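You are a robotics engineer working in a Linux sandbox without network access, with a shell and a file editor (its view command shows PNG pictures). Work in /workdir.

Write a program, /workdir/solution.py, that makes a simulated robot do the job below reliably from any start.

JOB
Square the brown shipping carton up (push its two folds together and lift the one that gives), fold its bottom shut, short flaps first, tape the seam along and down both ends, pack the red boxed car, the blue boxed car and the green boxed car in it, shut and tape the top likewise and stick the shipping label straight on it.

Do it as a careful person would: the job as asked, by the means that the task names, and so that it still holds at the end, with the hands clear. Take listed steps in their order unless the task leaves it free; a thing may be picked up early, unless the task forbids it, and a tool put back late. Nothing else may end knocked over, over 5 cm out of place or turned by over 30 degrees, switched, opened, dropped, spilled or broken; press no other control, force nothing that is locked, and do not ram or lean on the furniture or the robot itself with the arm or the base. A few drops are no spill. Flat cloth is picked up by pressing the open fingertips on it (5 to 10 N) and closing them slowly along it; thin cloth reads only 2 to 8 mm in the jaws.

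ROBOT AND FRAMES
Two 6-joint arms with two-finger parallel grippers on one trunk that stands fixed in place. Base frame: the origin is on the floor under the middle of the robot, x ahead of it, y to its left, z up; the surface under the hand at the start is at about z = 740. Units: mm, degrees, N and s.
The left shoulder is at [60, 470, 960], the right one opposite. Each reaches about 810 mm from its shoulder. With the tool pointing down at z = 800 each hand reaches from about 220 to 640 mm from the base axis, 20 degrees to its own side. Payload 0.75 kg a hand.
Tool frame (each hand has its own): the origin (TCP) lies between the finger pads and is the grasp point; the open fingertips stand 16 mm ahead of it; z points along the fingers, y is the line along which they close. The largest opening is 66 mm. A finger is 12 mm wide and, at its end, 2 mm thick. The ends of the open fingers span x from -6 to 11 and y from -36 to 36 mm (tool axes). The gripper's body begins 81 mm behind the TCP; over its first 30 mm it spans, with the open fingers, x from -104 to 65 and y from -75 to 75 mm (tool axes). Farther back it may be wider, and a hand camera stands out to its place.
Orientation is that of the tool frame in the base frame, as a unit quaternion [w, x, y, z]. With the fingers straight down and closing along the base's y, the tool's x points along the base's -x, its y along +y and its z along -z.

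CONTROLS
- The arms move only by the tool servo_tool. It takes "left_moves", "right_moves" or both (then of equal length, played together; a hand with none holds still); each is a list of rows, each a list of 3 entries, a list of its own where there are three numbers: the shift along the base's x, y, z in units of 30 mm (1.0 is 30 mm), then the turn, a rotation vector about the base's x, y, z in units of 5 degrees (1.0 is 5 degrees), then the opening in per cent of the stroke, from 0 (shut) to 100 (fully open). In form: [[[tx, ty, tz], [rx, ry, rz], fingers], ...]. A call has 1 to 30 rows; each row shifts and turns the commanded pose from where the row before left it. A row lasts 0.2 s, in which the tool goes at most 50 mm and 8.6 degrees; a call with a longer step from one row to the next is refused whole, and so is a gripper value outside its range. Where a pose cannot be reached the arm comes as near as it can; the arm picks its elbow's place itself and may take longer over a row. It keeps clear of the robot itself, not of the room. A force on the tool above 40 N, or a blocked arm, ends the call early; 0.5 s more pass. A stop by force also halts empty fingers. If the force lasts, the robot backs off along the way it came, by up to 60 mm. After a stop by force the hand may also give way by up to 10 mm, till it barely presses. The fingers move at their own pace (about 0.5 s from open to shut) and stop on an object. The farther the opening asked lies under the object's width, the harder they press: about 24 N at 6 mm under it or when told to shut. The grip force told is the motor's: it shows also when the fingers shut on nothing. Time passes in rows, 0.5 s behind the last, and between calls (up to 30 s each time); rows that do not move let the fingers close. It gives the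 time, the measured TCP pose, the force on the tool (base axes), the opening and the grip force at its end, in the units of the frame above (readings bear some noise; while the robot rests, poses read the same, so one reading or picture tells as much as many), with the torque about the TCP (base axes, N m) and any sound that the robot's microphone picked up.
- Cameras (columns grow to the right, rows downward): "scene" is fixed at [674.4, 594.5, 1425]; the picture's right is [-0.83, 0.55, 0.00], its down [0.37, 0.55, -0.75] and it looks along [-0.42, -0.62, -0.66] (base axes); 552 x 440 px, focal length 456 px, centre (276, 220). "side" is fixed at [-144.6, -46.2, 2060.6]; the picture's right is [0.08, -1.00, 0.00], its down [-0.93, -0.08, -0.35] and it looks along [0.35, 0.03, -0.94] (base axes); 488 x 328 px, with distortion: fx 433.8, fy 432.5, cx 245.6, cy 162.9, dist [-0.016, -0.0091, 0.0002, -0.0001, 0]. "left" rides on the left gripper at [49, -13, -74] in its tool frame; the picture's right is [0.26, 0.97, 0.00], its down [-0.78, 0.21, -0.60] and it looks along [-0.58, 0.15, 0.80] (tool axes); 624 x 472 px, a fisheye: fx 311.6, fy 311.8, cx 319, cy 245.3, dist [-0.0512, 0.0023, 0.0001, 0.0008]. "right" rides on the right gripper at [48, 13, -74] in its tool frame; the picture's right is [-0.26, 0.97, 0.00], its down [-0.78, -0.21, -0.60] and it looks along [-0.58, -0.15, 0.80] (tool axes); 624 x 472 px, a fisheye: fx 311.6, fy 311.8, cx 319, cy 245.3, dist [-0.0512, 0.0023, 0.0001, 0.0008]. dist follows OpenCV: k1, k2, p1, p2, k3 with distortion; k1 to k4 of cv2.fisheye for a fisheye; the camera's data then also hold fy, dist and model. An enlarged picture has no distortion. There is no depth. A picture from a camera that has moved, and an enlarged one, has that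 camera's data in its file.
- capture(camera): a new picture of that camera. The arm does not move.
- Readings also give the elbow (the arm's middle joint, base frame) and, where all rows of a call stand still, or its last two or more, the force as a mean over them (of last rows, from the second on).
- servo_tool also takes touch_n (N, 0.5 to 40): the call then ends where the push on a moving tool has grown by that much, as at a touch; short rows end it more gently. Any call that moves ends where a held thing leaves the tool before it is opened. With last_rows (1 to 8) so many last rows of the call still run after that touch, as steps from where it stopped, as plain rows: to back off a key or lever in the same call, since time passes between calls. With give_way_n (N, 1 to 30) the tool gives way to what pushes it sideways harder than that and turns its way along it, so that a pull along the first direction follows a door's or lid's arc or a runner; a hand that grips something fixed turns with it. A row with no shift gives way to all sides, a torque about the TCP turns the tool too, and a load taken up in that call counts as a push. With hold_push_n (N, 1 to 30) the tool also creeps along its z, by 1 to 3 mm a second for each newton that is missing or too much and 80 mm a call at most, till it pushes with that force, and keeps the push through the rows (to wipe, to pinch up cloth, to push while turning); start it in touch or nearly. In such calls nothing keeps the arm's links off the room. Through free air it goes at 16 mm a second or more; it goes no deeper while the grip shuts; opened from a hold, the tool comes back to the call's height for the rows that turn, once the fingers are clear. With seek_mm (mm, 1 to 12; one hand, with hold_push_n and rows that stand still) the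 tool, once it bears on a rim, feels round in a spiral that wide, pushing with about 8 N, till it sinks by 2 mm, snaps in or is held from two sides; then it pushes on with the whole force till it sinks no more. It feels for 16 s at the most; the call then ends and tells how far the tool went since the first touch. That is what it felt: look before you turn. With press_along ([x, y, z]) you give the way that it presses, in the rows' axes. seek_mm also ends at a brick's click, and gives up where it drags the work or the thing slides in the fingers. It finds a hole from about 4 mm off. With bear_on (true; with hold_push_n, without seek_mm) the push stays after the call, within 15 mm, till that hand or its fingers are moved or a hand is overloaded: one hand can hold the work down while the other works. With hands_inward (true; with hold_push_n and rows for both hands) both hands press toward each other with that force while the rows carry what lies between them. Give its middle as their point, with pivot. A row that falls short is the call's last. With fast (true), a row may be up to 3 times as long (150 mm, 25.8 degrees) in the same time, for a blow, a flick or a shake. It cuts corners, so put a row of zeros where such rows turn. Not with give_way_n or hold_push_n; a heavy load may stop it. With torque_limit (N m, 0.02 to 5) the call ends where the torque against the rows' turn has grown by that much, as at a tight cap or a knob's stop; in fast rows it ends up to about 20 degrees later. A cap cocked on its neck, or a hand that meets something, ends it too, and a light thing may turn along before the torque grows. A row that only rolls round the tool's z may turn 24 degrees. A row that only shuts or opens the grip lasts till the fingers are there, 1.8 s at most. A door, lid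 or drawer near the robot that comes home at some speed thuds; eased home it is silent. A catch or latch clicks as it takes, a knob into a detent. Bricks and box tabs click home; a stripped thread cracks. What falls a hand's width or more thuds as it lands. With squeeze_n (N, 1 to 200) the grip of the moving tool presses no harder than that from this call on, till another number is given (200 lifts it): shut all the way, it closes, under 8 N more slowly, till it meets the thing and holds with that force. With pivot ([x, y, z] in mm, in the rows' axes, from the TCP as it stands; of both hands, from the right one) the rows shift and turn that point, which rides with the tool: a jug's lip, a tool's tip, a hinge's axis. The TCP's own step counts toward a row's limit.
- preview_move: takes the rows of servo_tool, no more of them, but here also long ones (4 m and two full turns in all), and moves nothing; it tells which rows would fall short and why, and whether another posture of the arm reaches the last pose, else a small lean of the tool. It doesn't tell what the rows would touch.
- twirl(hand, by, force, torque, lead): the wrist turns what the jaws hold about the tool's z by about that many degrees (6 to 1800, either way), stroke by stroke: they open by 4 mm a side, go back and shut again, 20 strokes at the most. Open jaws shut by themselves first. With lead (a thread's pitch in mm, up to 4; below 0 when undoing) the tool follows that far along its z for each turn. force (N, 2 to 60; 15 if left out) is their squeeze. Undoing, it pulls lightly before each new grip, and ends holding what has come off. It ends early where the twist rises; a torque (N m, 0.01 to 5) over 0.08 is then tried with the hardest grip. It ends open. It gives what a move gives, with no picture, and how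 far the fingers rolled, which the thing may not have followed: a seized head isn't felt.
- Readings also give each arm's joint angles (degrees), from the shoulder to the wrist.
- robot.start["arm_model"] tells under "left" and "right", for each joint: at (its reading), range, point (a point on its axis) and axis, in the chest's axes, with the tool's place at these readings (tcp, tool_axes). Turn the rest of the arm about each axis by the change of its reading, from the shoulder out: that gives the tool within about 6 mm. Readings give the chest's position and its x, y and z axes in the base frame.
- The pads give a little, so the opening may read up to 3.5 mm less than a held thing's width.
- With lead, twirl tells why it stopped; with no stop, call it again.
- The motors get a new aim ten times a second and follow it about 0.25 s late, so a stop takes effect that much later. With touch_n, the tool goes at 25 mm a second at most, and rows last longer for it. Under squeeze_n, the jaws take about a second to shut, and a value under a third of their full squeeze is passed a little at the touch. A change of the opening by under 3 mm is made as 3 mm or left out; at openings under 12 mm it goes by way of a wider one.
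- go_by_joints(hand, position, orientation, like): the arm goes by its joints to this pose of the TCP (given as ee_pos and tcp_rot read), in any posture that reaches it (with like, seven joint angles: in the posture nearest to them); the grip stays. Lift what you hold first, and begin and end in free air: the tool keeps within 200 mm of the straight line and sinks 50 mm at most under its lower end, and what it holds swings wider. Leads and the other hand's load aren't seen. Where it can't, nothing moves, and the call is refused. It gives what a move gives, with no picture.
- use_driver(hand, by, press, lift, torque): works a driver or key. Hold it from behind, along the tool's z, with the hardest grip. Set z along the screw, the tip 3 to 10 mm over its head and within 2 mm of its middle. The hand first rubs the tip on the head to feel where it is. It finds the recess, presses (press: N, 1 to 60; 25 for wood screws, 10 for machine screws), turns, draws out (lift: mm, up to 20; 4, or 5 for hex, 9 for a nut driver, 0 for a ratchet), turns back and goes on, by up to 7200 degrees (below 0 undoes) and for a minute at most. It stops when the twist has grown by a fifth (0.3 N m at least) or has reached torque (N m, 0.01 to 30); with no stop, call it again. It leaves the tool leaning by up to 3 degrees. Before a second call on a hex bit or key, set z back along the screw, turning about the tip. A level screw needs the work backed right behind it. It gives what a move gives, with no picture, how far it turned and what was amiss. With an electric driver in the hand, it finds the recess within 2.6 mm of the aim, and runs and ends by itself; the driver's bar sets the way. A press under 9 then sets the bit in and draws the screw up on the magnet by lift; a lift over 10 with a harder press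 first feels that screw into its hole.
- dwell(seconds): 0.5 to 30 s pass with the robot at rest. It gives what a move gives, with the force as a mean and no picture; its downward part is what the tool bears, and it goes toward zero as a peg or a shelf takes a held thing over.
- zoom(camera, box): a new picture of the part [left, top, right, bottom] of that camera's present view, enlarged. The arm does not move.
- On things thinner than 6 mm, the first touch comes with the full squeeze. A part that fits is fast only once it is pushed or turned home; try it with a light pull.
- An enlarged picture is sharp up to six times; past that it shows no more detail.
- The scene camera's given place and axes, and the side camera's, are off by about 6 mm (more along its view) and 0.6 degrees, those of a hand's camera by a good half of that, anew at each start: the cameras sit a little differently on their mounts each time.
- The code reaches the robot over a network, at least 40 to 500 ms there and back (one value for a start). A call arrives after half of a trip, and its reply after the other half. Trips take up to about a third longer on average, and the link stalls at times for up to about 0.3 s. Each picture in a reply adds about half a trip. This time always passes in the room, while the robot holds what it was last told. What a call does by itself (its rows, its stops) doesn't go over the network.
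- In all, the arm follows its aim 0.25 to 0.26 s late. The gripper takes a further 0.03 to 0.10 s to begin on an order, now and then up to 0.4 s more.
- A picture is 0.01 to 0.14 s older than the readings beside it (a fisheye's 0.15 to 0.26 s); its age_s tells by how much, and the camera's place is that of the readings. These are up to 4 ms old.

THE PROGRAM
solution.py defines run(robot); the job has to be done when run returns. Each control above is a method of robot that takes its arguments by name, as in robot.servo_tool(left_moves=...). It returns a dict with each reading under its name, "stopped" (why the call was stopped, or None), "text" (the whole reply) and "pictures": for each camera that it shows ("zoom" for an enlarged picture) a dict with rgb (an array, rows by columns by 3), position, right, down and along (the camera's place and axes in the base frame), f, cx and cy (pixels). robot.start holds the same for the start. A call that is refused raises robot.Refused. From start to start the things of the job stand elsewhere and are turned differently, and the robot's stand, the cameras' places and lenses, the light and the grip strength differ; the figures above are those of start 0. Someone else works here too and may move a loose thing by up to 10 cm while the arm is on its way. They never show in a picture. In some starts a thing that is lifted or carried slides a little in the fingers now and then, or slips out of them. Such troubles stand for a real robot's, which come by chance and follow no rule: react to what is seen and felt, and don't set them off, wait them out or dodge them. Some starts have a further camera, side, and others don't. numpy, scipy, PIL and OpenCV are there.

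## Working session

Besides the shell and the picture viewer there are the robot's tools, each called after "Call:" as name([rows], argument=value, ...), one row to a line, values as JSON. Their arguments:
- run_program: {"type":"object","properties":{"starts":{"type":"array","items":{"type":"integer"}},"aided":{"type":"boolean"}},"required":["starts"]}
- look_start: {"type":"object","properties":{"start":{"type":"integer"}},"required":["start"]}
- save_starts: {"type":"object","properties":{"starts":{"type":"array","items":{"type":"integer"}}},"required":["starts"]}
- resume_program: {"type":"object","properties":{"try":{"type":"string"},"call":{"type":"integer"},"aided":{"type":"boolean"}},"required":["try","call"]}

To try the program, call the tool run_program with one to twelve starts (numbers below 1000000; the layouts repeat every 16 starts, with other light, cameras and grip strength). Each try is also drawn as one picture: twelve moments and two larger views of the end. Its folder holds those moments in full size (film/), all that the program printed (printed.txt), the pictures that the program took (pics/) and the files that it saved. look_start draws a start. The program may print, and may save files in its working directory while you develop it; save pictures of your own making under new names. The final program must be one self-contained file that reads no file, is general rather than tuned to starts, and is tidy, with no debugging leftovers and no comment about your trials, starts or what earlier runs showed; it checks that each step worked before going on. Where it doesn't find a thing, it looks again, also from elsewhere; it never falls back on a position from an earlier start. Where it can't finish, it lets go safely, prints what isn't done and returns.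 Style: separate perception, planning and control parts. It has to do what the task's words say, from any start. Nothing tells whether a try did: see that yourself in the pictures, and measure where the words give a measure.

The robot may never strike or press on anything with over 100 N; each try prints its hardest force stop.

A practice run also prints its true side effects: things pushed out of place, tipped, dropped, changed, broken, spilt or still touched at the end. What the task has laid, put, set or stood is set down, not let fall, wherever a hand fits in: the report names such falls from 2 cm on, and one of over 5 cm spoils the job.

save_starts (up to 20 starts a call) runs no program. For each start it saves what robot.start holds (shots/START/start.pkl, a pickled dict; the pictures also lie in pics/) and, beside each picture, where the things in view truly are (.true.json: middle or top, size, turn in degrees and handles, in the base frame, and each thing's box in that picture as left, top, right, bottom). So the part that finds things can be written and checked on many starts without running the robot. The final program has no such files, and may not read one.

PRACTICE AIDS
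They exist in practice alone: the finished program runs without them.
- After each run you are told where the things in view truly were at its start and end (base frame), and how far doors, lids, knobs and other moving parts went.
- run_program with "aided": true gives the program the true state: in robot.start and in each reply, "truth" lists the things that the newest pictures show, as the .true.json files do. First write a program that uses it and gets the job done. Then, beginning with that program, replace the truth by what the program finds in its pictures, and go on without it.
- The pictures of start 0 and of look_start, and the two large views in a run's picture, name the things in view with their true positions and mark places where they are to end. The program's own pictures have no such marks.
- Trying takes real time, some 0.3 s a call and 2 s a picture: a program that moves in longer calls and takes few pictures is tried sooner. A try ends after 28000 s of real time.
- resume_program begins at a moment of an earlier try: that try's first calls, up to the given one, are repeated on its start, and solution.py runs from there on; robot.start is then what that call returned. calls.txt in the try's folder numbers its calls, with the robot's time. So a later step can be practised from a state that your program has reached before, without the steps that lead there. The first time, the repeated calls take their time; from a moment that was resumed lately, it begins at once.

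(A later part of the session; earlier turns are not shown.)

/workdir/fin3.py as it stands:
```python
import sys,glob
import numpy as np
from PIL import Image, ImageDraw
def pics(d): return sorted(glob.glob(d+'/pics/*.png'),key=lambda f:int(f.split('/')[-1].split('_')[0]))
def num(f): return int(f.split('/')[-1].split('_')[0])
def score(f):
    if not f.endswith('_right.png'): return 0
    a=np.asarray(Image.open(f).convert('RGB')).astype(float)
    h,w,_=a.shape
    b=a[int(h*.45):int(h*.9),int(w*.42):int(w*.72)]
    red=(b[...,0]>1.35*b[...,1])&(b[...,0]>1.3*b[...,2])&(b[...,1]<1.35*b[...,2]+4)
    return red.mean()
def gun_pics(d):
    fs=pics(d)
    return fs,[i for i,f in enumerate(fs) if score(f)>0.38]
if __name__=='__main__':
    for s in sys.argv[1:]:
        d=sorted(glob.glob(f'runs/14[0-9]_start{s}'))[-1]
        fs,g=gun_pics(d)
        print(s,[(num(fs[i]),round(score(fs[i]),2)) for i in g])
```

View /workdir/m1.png

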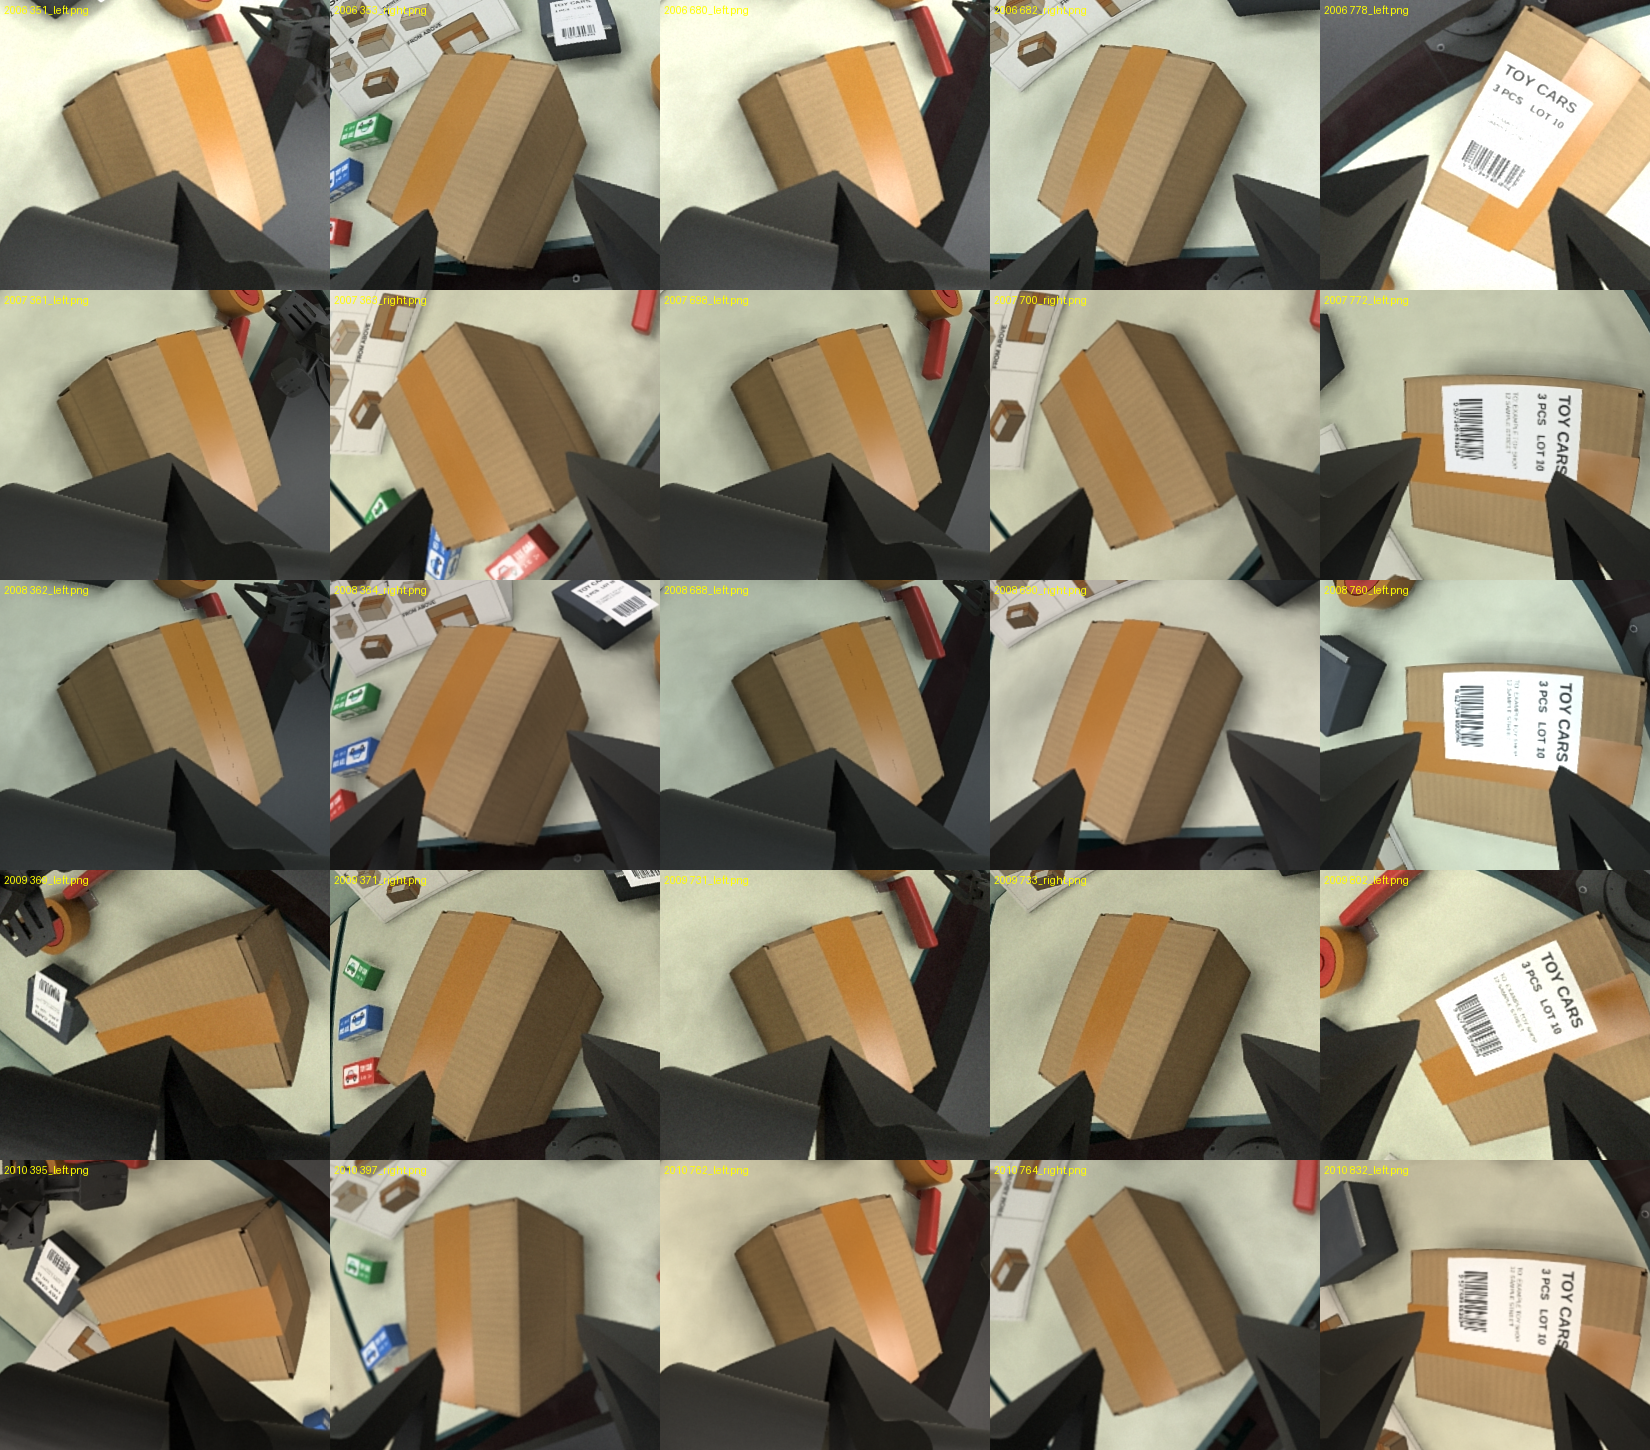

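View /workdir/m2.png

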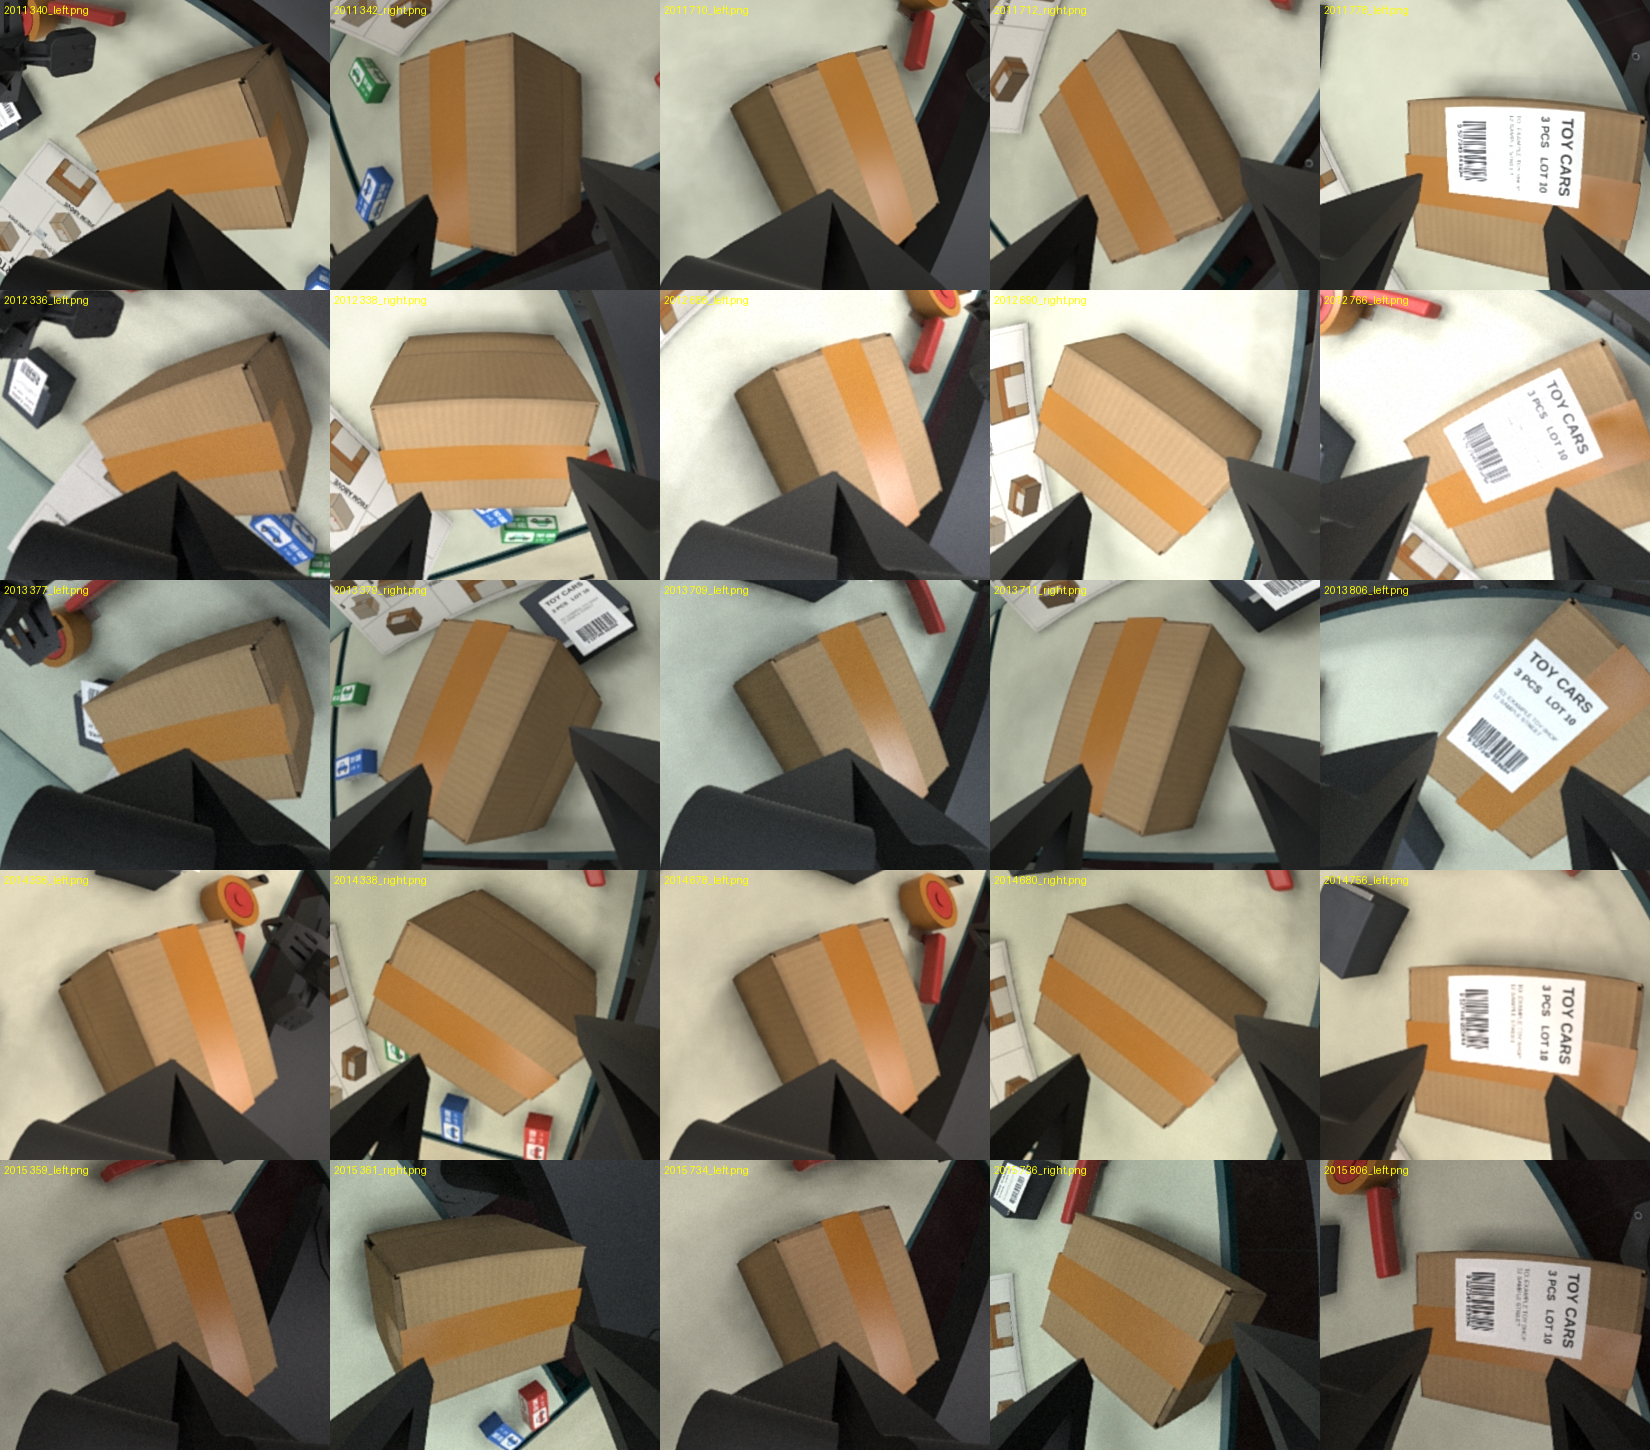

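```bash
cd /workdir && cat > fin5.py <<'EOF'
import sys,glob
from PIL import Image, ImageDraw
from fin3 import *
out=sys.argv[1]; starts=sys.argv[2:]
W,H=330,250
im=Image.new('RGB',(W*4,H*len(starts)))
for r,s in enumerate(starts):
    d=sorted(glob.glob(f'runs/14[0-9]_start{s}'))[-1]
    fs,g=gun_pics(d)
    for c,i in enumerate([g[1]+3,g[1]+4,g[-1]+3,g[-1]+4]):
        a=Image.open(fs[i]).convert('RGB').crop((150,20,480,270))
        a=Image.fromarray((255*(np.asarray(a)/255.)**0.75).astype(np.uint8))
        ImageDraw.Draw(a).text((4,4),s+' '+fs[i].split('/')[-1],fill=(255,0,0))
        im.paste(a,(W*c,H*r))
im.save(out)
EOF
python3 fin5.py m1.png 2006 2007 2008 2009 2010; python3 fin5.py m2.png 2011 2012 2013 2014 2015; python3 fin5.py m3.png 2000 2001 2002 2003 2004 2005
```

```text
(no output)
```

View /workdir/m1.png

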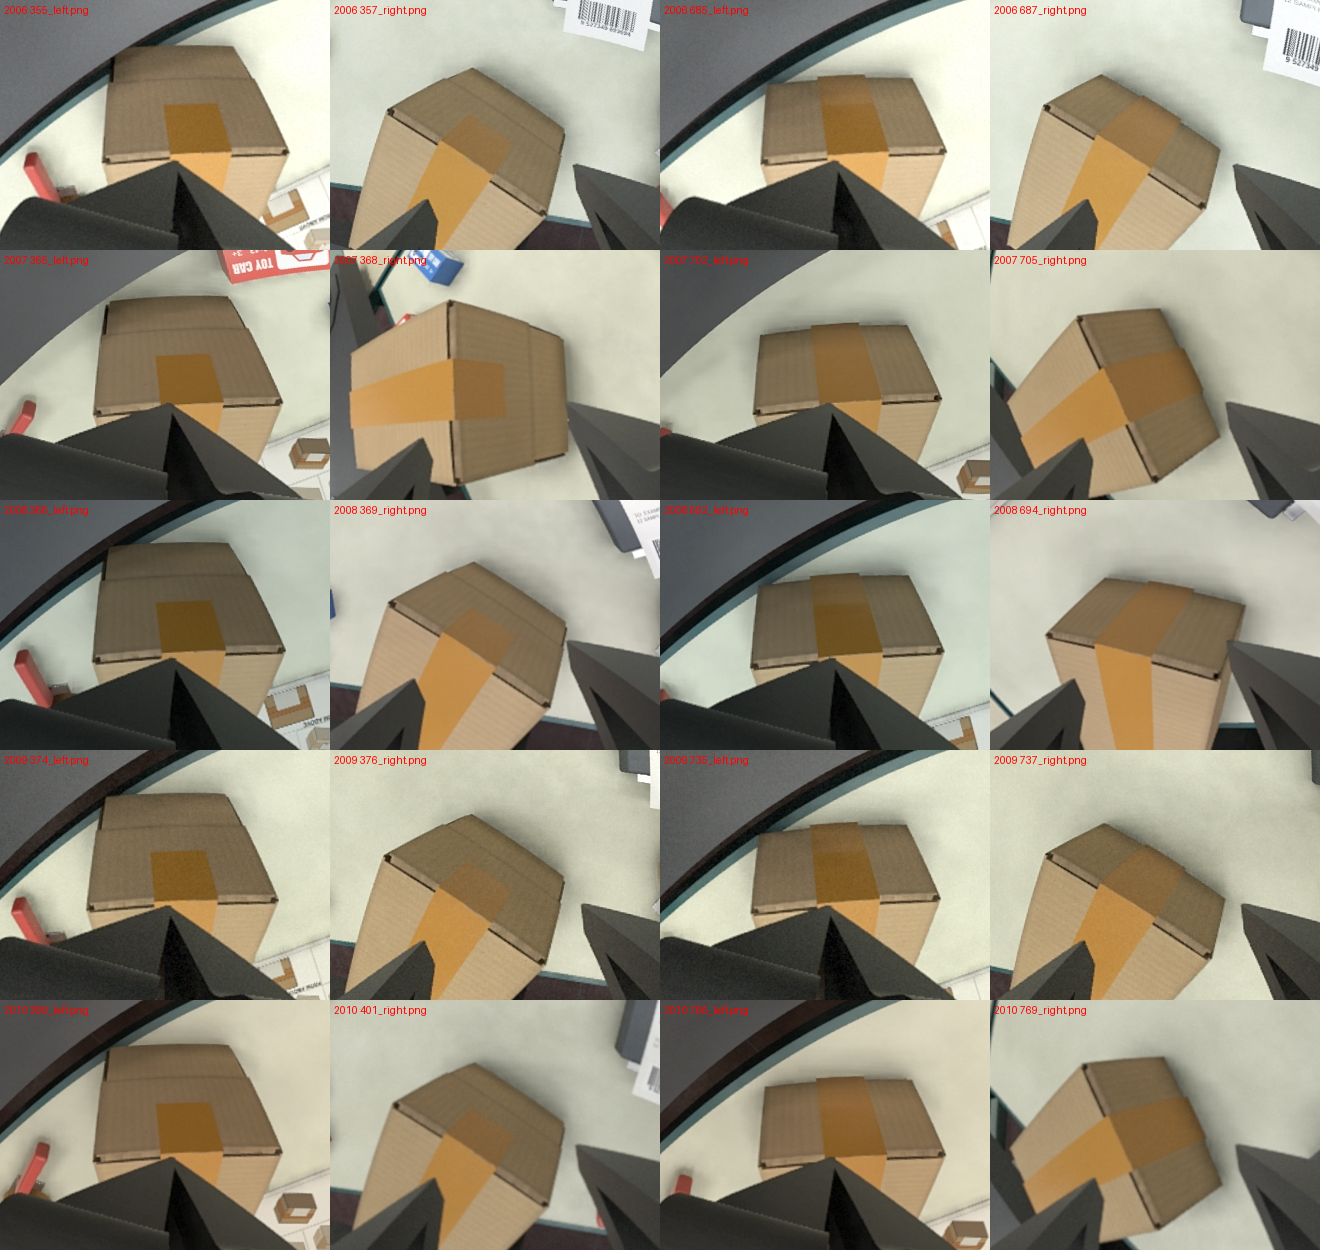

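View /workdir/m2.png

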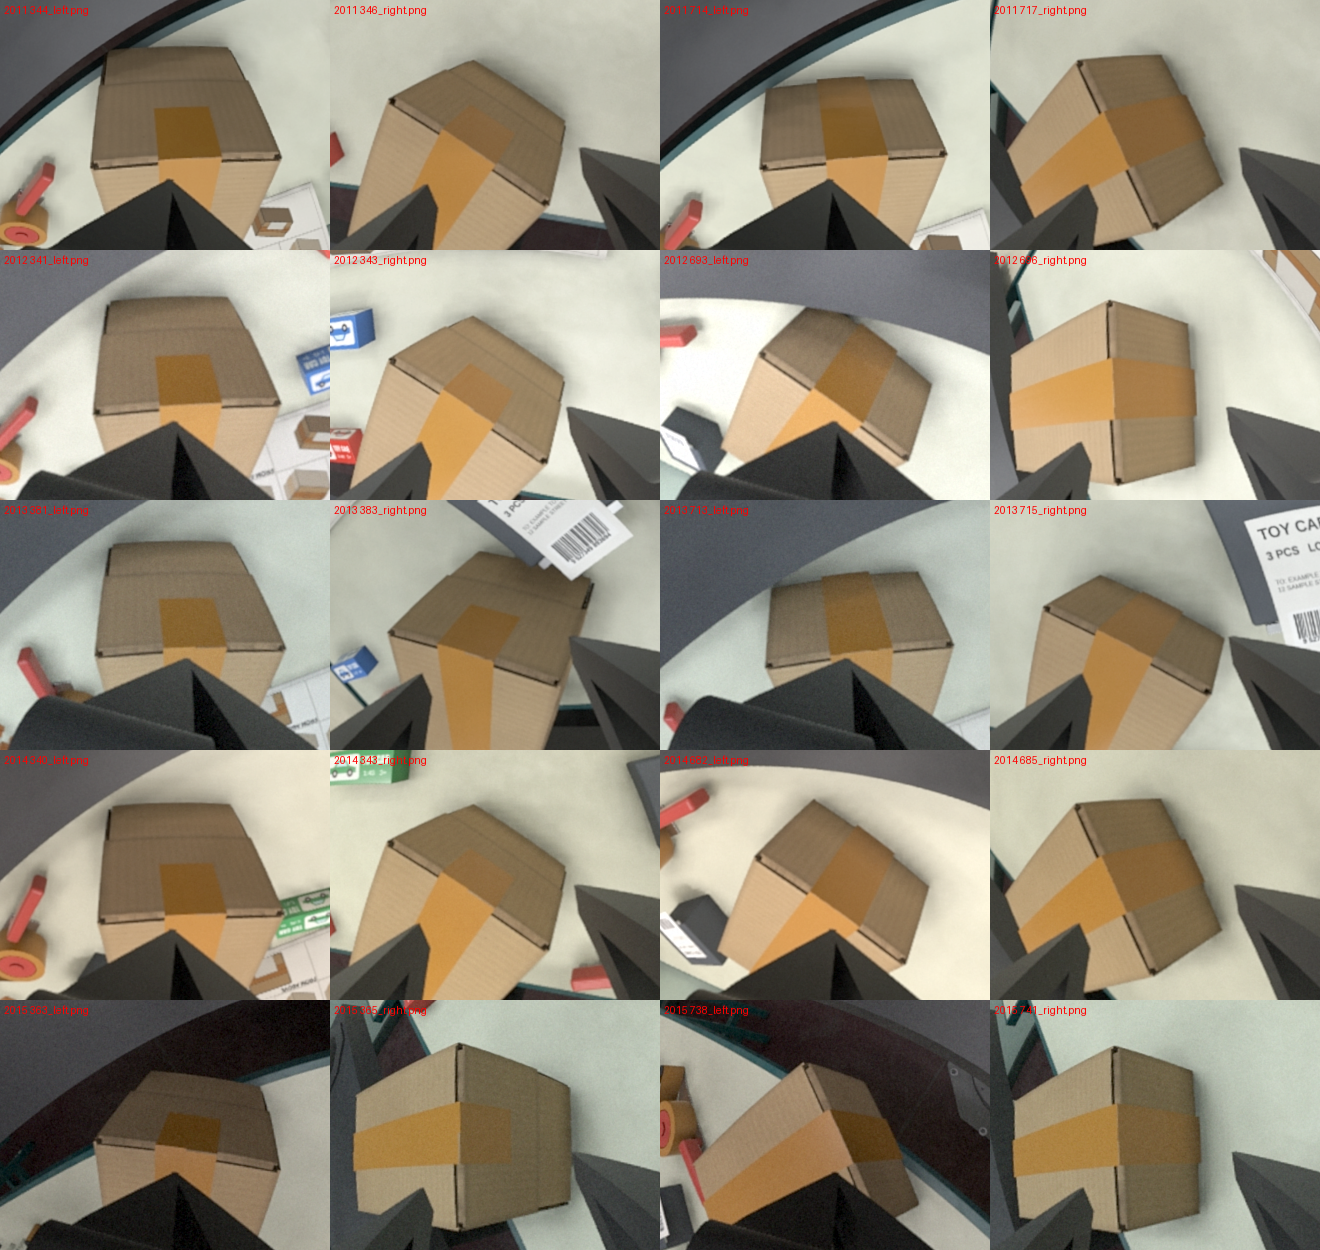

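View /workdir/m0.png

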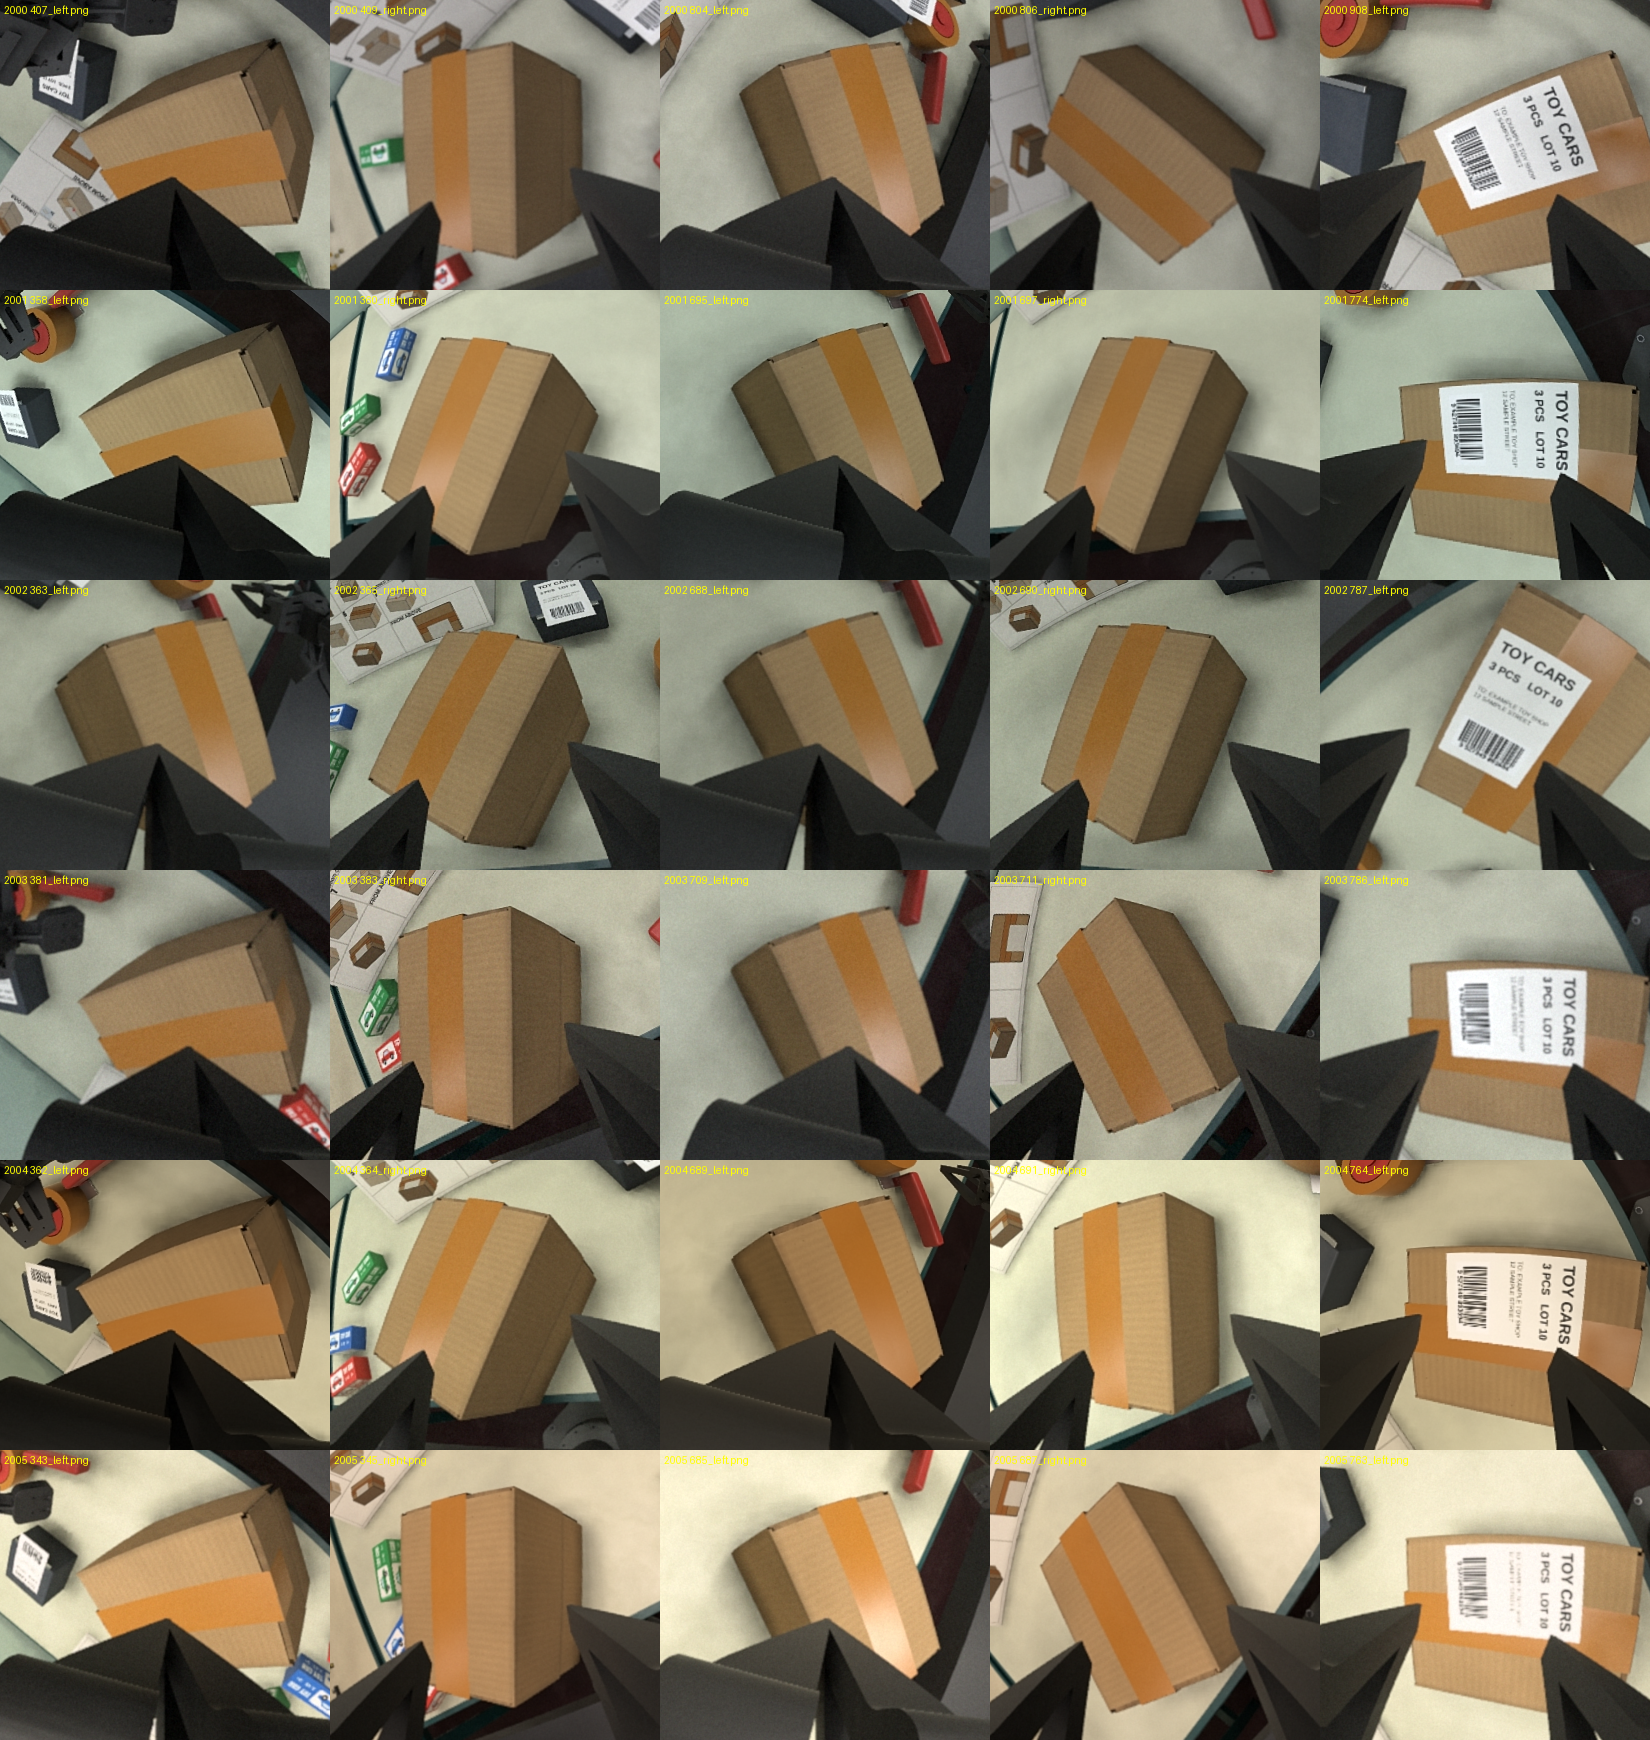

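View /workdir/m3.png

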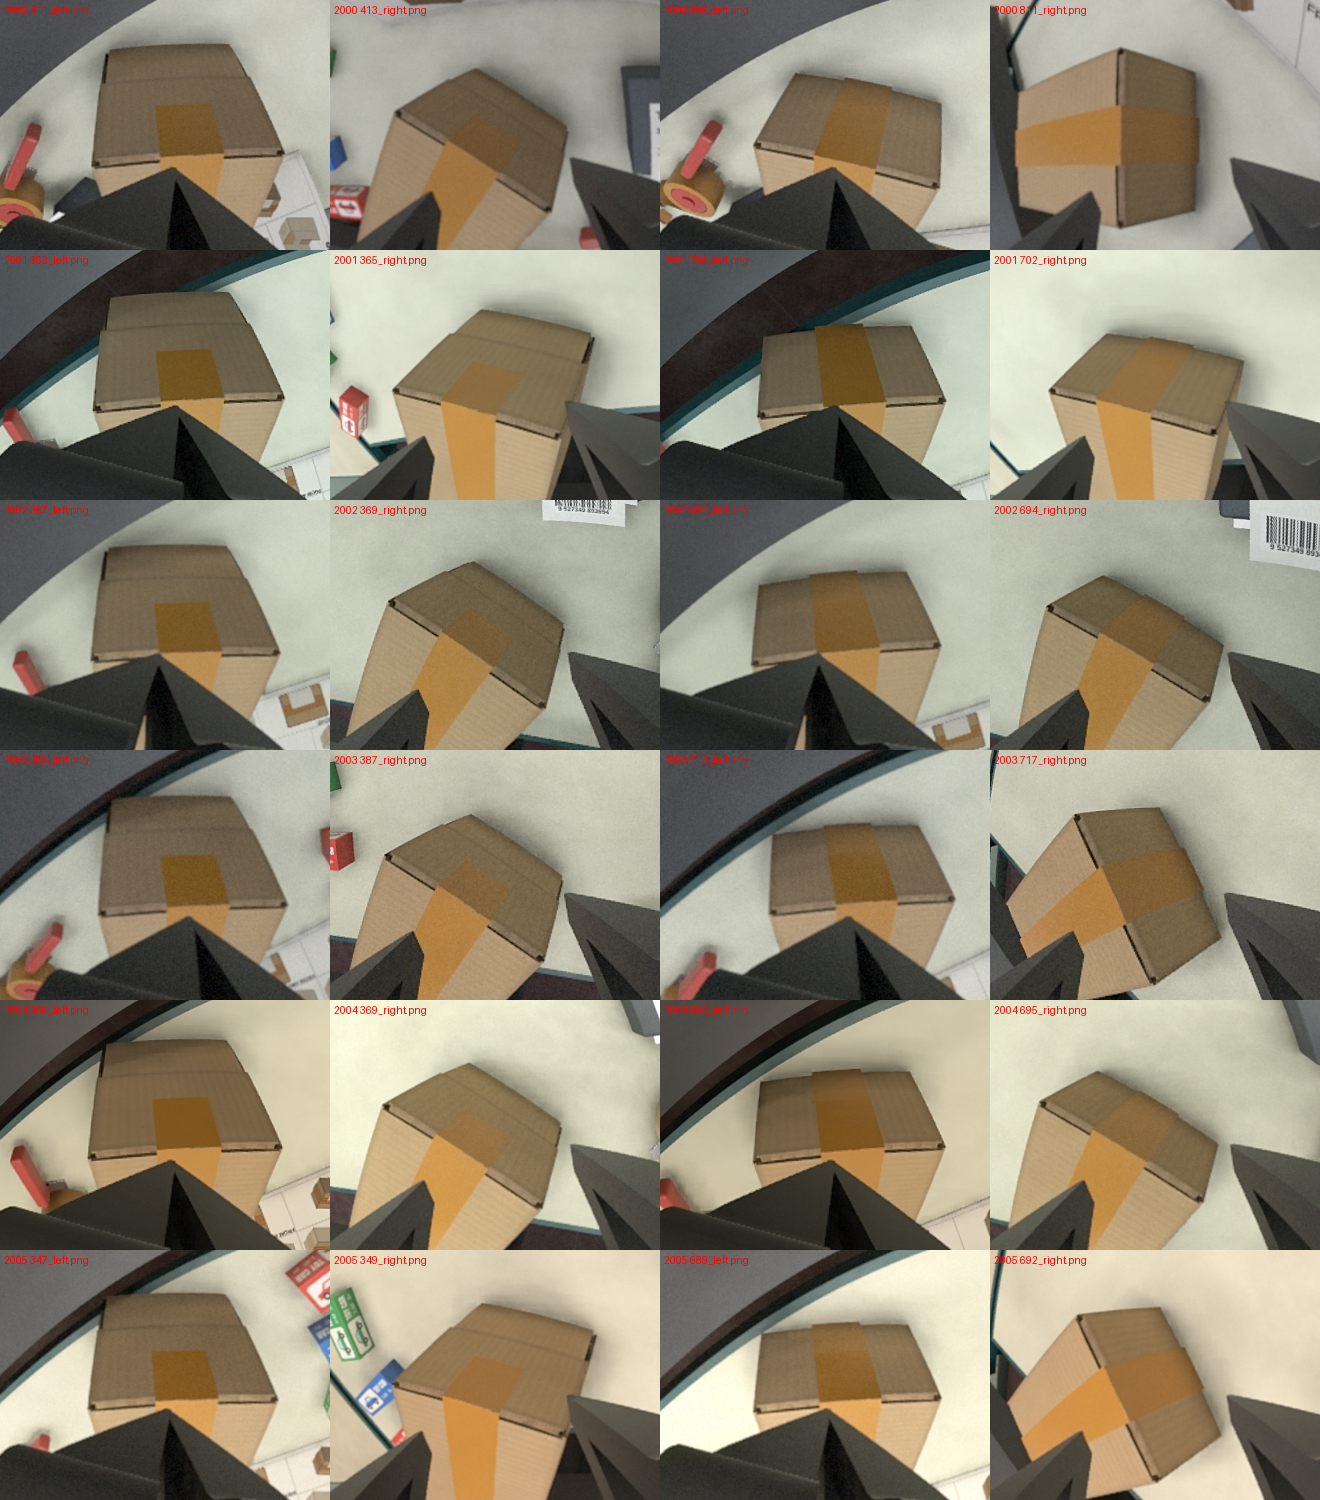

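```bash
cd /workdir && cat > fin6.py <<'EOF'
import sys,glob
from fin3 import *
for s in sys.argv[1:]:
    d=sorted(glob.glob(f'runs/14[0-9]_start{s}'))[-1]
    fs,g=gun_pics(d)
    print(s,'pics before bottom tape',g[0],'between tapes',g[-2]-g[1],'after',len(fs)-g[-1],'| nums',num(fs[g[0]]),num(fs[g[-2]])-num(fs[g[1]]),num(fs[-1])-num(fs[g[-1]]))
EOF
python3 fin6.py $(seq 2000 2015); cut -d' ' -f4 runs/140_start2000/calls.txt | sort | uniq -c; sed -n 2740,2963p solution.py
```

```text
2000 pics before bottom tape 69 between tapes 59 after 15 | nums 357 384 148
2001 pics before bottom tape 65 between tapes 52 after 10 | nums 309 324 121
2002 pics before bottom tape 65 between tapes 52 after 14 | nums 313 316 140
2003 pics before bottom tape 68 between tapes 52 after 9 | nums 330 319 115
2004 pics before bottom tape 66 between tapes 52 after 10 | nums 310 320 120
2005 pics before bottom tape 64 between tapes 55 after 9 | nums 296 330 116
2006 pics before bottom tape 61 between tapes 52 after 14 | nums 295 324 143
2007 pics before bottom tape 67 between tapes 55 after 9 | nums 314 327 112
2008 pics before bottom tape 65 between tapes 52 after 10 | nums 312 318 112
2009 pics before bottom tape 67 between tapes 57 after 10 | nums 316 352 118
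2010 pics before bottom tape 71 between tapes 58 after 9 | nums 344 354 108
2011 pics before bottom tape 65 between tapes 58 after 9 | nums 289 359 108
2012 pics before bottom tape 60 between tapes 55 after 9 | nums 284 343 116
2013 pics before bottom tape 65 between tapes 52 after 16 | nums 320 330 145
2014 pics before bottom tape 61 between tapes 55 after 10 | nums 286 330 122
2015 pics before bottom tape 65 between tapes 59 after 10 | nums 306 370 116
    141 capture
      8 dwell
      4 go_by_joints
    710 servo_tool
        self.held = held
        self.rig.left.hold(Box(held, self.car_size).balls(), (0.06, held.p))

    def take_car(self, name, grips):
        self.reach_for(name, grips, STROKE)
        if not 38 < self.rig.grip("left", 34) < 62:
            raise Trouble(f"the {name} is not between the fingers")
        self.hold_car(self.grips[name].level.inv())
        self.lift(name)
        self.car_size = CAR if self.rig.left.opening > 46 else CAR[[0, 2, 1]]
        self.hold_car(self.held @ Pose((0, 0, (self.car_size[2] - CAR[2]) / 2)))

    def car_sits(self, name, mm, degrees):
        """Whether the held car is seen to sit as it did; if it has swung in the pads, that is noted."""
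        shape, held = car_shape(CARS[name], self.car_size), self.held
        view = close_up(self.rig.look("left"), shape, self.rig.left.pose @ held)
        seen = self.watch.in_hand("left", shape, held, held.local(vec(0, 0, 6)), (4, 1.5, 3, 0, 12, 0), [view])
        if seen and not within(seen, held, mm, degrees):
            self.hold_car(seen)
        return seen is not None and self.held is held

    def lay_car_down(self, name):
        """Lay the held car where the hand can take it as it must for packing."""
        rig, was = self.rig, self.watch.places[name]
        here = Pose((*was.p[:2], TABLE + CAR[2] / 2), rot_z(yaw_of(was.y) - 90))

        def rate(place):
            yield rig.clearance([Box(place, CAR)], ()) - 12
            yield from rig.ease(setting_steps("left", place, self.grips[name]), {"left": STROKE}, ("table",))
            yield self.best_grip(name, place, PACKING_GRIPS, STROKE)[1]

        if not self.car_sits(name, 25, 20):
            self.get_clear()
        self.grips[name] = laying_grip(self.held, self.car_size)
        places = stations(range(300, 580, 45), range(190, 430, 45), yaw_of(here.x) + np.arange(-90, 91, 30),
                          CAR[2] / 2, here)
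        if len(rig.left.burden):
            self.set_down(name, choose([(place, cost / 3) for place, cost in places], rate)[0] or here, STROKE)

    def right_car(self, name):
        """If a car stands on its end, take it by the top and lay it down."""
        standing = self.watch.on_end(name)
        if standing:
            frames = [(standing @ Pose(R=rot_z(side) @ rot_y(90)), 0) for side in (0, 180)]
            self.watch.note(name, needed(choose(frames, lambda at: [self.best_grip(name, at, END_GRIPS, STROKE)[1]])))
            self.take_car(name, END_GRIPS)
            self.lay_car_down(name)

    def best_pull(self, name):
        """The place, and the hand's lean and slant, for dragging a car to where the fingers get round it."""
        rig, here = self.rig, self.watch.places[name]

        def rate(way):
            yield 8 + rig.clearance([Box(frame, CAR) for frame in between(here, way[0], 4)[1:]], (name,))
            yield from rig.ease(pulling_steps(here, *way), PULLING_HAND, (name,))
            yield self.best_grip(name, way[0], SHIFTING_GRIPS, STROKE)[1]

        ways = [((here.shifted(mm * heading(bearing)), *pull), mm / 25 + cost)
                for mm in (60, 100, 140) for bearing in range(0, 360, 30) for pull, cost in PULLS]
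        return choose(ways, rate, 12)

    def pull_car(self, name, goal, lean, slant):
        rig, watch, here = self.rig, self.watch, self.watch.places[name]
        steps = pulling_steps(here, goal, lean, slant)
        rig.left.nose = lower_edge(lean)
        rig.begin(steps, PULLING_HAND, (name,))
        if watch.stayed(name) or within(watch.find(name), here, 5, 3):
            rig.begin(steps, PULLING_HAND, (name,))
            rig.perform(steps, lag=40)
            watch.note(name, goal)

    def bring_car(self, name):
        """Bring a car that is awkward to take to a better place, by lifting or by dragging, whichever has more room."""
        lifting = self.best_grip(name, self.watch.places[name], SHIFTING_GRIPS, STROKE)[1]
        way, pulling = self.best_pull(name) if lifting < 4 else (None, lifting)
        if pulling > lifting:
            self.pull_car(name, *way)
        else:
            self.take_car(name, SHIFTING_GRIPS)
            self.lay_car_down(name)

    def pack_car(self, name):
        rig, watch, number = self.rig, self.watch, list(CARS).index(name)

        def rate(rim):
            for later in range(number, 3):
                steps = packing_steps(watch.carton._replace(rim=rim), CAR, later, PACKING_GRIPS[0][0].level.inv())
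                yield from rig.ease(steps, {"left": STROKE}, ("carton", "table"))

        self.station_carton(PACKING_STATIONS, rate)
        rig.park("right")
        for _ in range(4):
            if self.best_grip(name, watch.find(name), PACKING_GRIPS, STROKE)[1] >= 3:
                break
            self.bring_car(name)
        self.take_car(name, PACKING_GRIPS)
        self.stow_car(name, number)

    def stow_car(self, name, number):
        rig, arm = self.rig, self.rig.left
        inward = self.held @ Pose(R=rot_z(0 if self.held.x[0] > 0 else 180))

        def check_hold(mm, degrees):
            if not self.car_sits(name, mm, degrees):
                raise Trouble(f"the {name} slips in the fingers")

        check_hold(15, 12)
        steps = self.at_carton(lambda carton: packing_steps(carton, self.car_size, number, inward), {"left": arm.grip})
        try:
            rig.perform(steps[1:2])
            rig.settle("left")
            check_hold(30, 18)
            rig.perform(steps[2:], lag=20)
        except Trouble:
            rig.move(steps[0].hands, speed=60)
            raise
        arm.hold()
        rig.grip("left", STROKE if number < 2 else arm.opening + 7)
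        rig.perform(one_hand("left", [arm.aim.advanced(-25), steps[0].hands["left"]], speed=90))

    # ------------------------------------------------------------ the label

    def best_labelling(self, rim):
        """The hand's slant and the side of its camera with which the label is best taken and laid."""
        def rate(way):
            laying = laying_steps(label_seat(rim), label_hand(0, *way).inv())
            yield from self.rig.ease(laying + leaving_steps(label_seat(rim), laying[-1].hands["right"]), {"right": 14})
            yield self.best_grip("feeder", self.watch.places["feeder"], label_grips(*way), 22)[1]

        return choose([((slant, camera), abs(slant) / 8) for slant in range(-12, 43, 6) for camera in (1, -1)], rate)

    def place_shut_carton(self):
        """Drag the carton to where it can be labelled and is clear of the gun's place, unless it stands so."""
        rig, watch = self.rig, self.watch

        def rate(rim):
            here = watch.carton.rim
            if rim is not here:
                yield 8 + self.carton_room(watch.carton, *between(here, rim, 4)[1:])
            if self.gun_stand:
                yield self.best_home(watch.carton._replace(rim=rim))[1]
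            yield from rig.ease(dabbing_steps(rim, DABS[0]) + dabbing_steps(rim, DABS[-1]), {"left": 44})
            yield self.best_labelling(rim)[1]
            if rim is not here:
                yield self.best_drag(here, rim, TOP_SPOTS)[1]

        def drag(goal):
            steps = self.at_carton(lambda carton: self.dragging(carton.rim.advanced(2), goal.advanced(2), TOP_SPOTS),
                                   DRAGGING_HANDS, BACK_EDGE)
            watch.expect(watch.carton._replace(rim=goal))
            rig.perform(steps, lag=40)

        for _ in range(3):
            places = stations((360, 330, 400), (60, 20, 100, 140), (-55, -40, -70), RIM_ON_BOTTOM)
            goal, _ = choose([(rim, cost + 12) for rim, cost in places] + [(watch.carton.rim, 0)], rate)
            if goal in (None, watch.carton.rim):
                return
            self.achieve(partial(drag, goal), lambda carton: True, "it does not slide")

    def stick_label(self):
        rig, watch = self.rig, self.watch
        self.place_shut_carton()
        held = self.attempt(self.take_label)
        rim = watch.carton.rim
        seat = label_seat(rim)
        laying = laying_steps(seat, held)
        rig.perform(laying[:2])
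        rig.settle("right", within=1)
        rig.perform(laying[2:])
        rig.right.hold()

        rig.begin(one_hand("left", [on_label(rim, DABS[0], 50), on_label(rim, DABS[-1], 0)]), {"left": 44})
        rig.perform(dabbing_steps(rim, DABS[0])[:-1])
        rig.grip("right", 14)
        rig.perform(leaving_steps(seat, laying[-1].hands["right"]))
        rig.park("right")
        rig.perform(dabbing_steps(rim, DABS[0])[-1:] + sum((dabbing_steps(rim, along) for along in DABS[1:]), []))
        rig.back_off("left")
        straight = watch.label_lies(seat)
        rig.park("left")
        if not straight:
            raise Trouble("it is not seen to lie straight")

    def take_label(self):
        """Bring the label from the feeder to above its seat; returns its frame in the tool's."""
        rig, watch = self.rig, self.watch
        way = needed(self.best_labelling(watch.carton.rim))
        held = label_hand(0, *way).inv()
        if not len(rig.right.burden):
            rig.park("left")
            watch.find("feeder")
            self.reach_for("feeder", label_grips(*way), 22)
            rig.grip("right", 0)
            rig.perform([taking_steps("right", watch.places["feeder"], self.grips["feeder"])[2]._replace(speed=40)])
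            rig.right.hold(placed(held, LABEL_BALLS))
        for _ in range(3):
            seat = label_seat(watch.carton.rim)
            rig.begin(laying_steps(seat, held), {"right": 0}, pace=0.6)
            views = watch.look_from("left", seat.at(0, 0, 30), 270, 65)
            seen = watch.in_hand("right", LABEL, drooping(held), LABEL_PINCH, (3, 3, 0, 6, 0, 3), views)
            if watch.carton_stayed(views) or not watch.carton_moved():
                break
        if seen is None:
            rig.right.hold()
            raise Trouble("it is not between the fingers")
        slip = held.inv() @ seen
        twist = yaw_of(slip.x)
        return held @ Pose(slip.at(LABEL_PINCH), rot_z(twist * ramp(abs(twist), 3, 9))) @ Pose(-LABEL_PINCH)


def run(robot):
    job = Job(robot)
    stages = job.stages()
    for number, (name, stage) in enumerate(stages):
        try:
            stage()
        except Exception as trouble:
            print(f"Gave up {name}: {trouble}. Not done: " + "; ".join(name for name, _ in stages[number:]))
            try:
                job.let_go()
            except Exception as further:
                print(f"The hands are not clear: {further}")
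            return
    print("The carton is packed, taped and labelled.")
```

```bash
cd /workdir && cat > fin7.py <<'EOF'
import sys,glob
from PIL import Image, ImageDraw
from fin3 import *
out=sys.argv[1]; a0,a1=int(sys.argv[2]),int(sys.argv[3]); starts=sys.argv[4:]
W,H=150,113; N=13
rows=[]
for s in starts:
    d=sorted(glob.glob(f'runs/14[0-9]_start{s}'))[-1]
    fs,g=gun_pics(d)
    sel=fs[g[1]+a0:g[-2]-a1]
    for k in range(0,len(sel),N): rows.append((s,sel[k:k+N]))
im=Image.new('RGB',(W*N,H*len(rows)))
for r,(s,sel) in enumerate(rows):
    for c,f in enumerate(sel):
        a=Image.open(f).convert('RGB').resize((W,H),Image.LANCZOS)
        ImageDraw.Draw(a).text((2,2),s+' '+f.split('/')[-1][:-4],fill=(255,255,0))
        im.paste(a,(W*c,H*r))
im.save(out)
EOF
python3 fin7.py m1.png 16 18 2000 2009 2010 2011 2015; python3 fin7.py m2.png 16 18 2005 2007 2012 2014 2008
```

```text
(no output)
```

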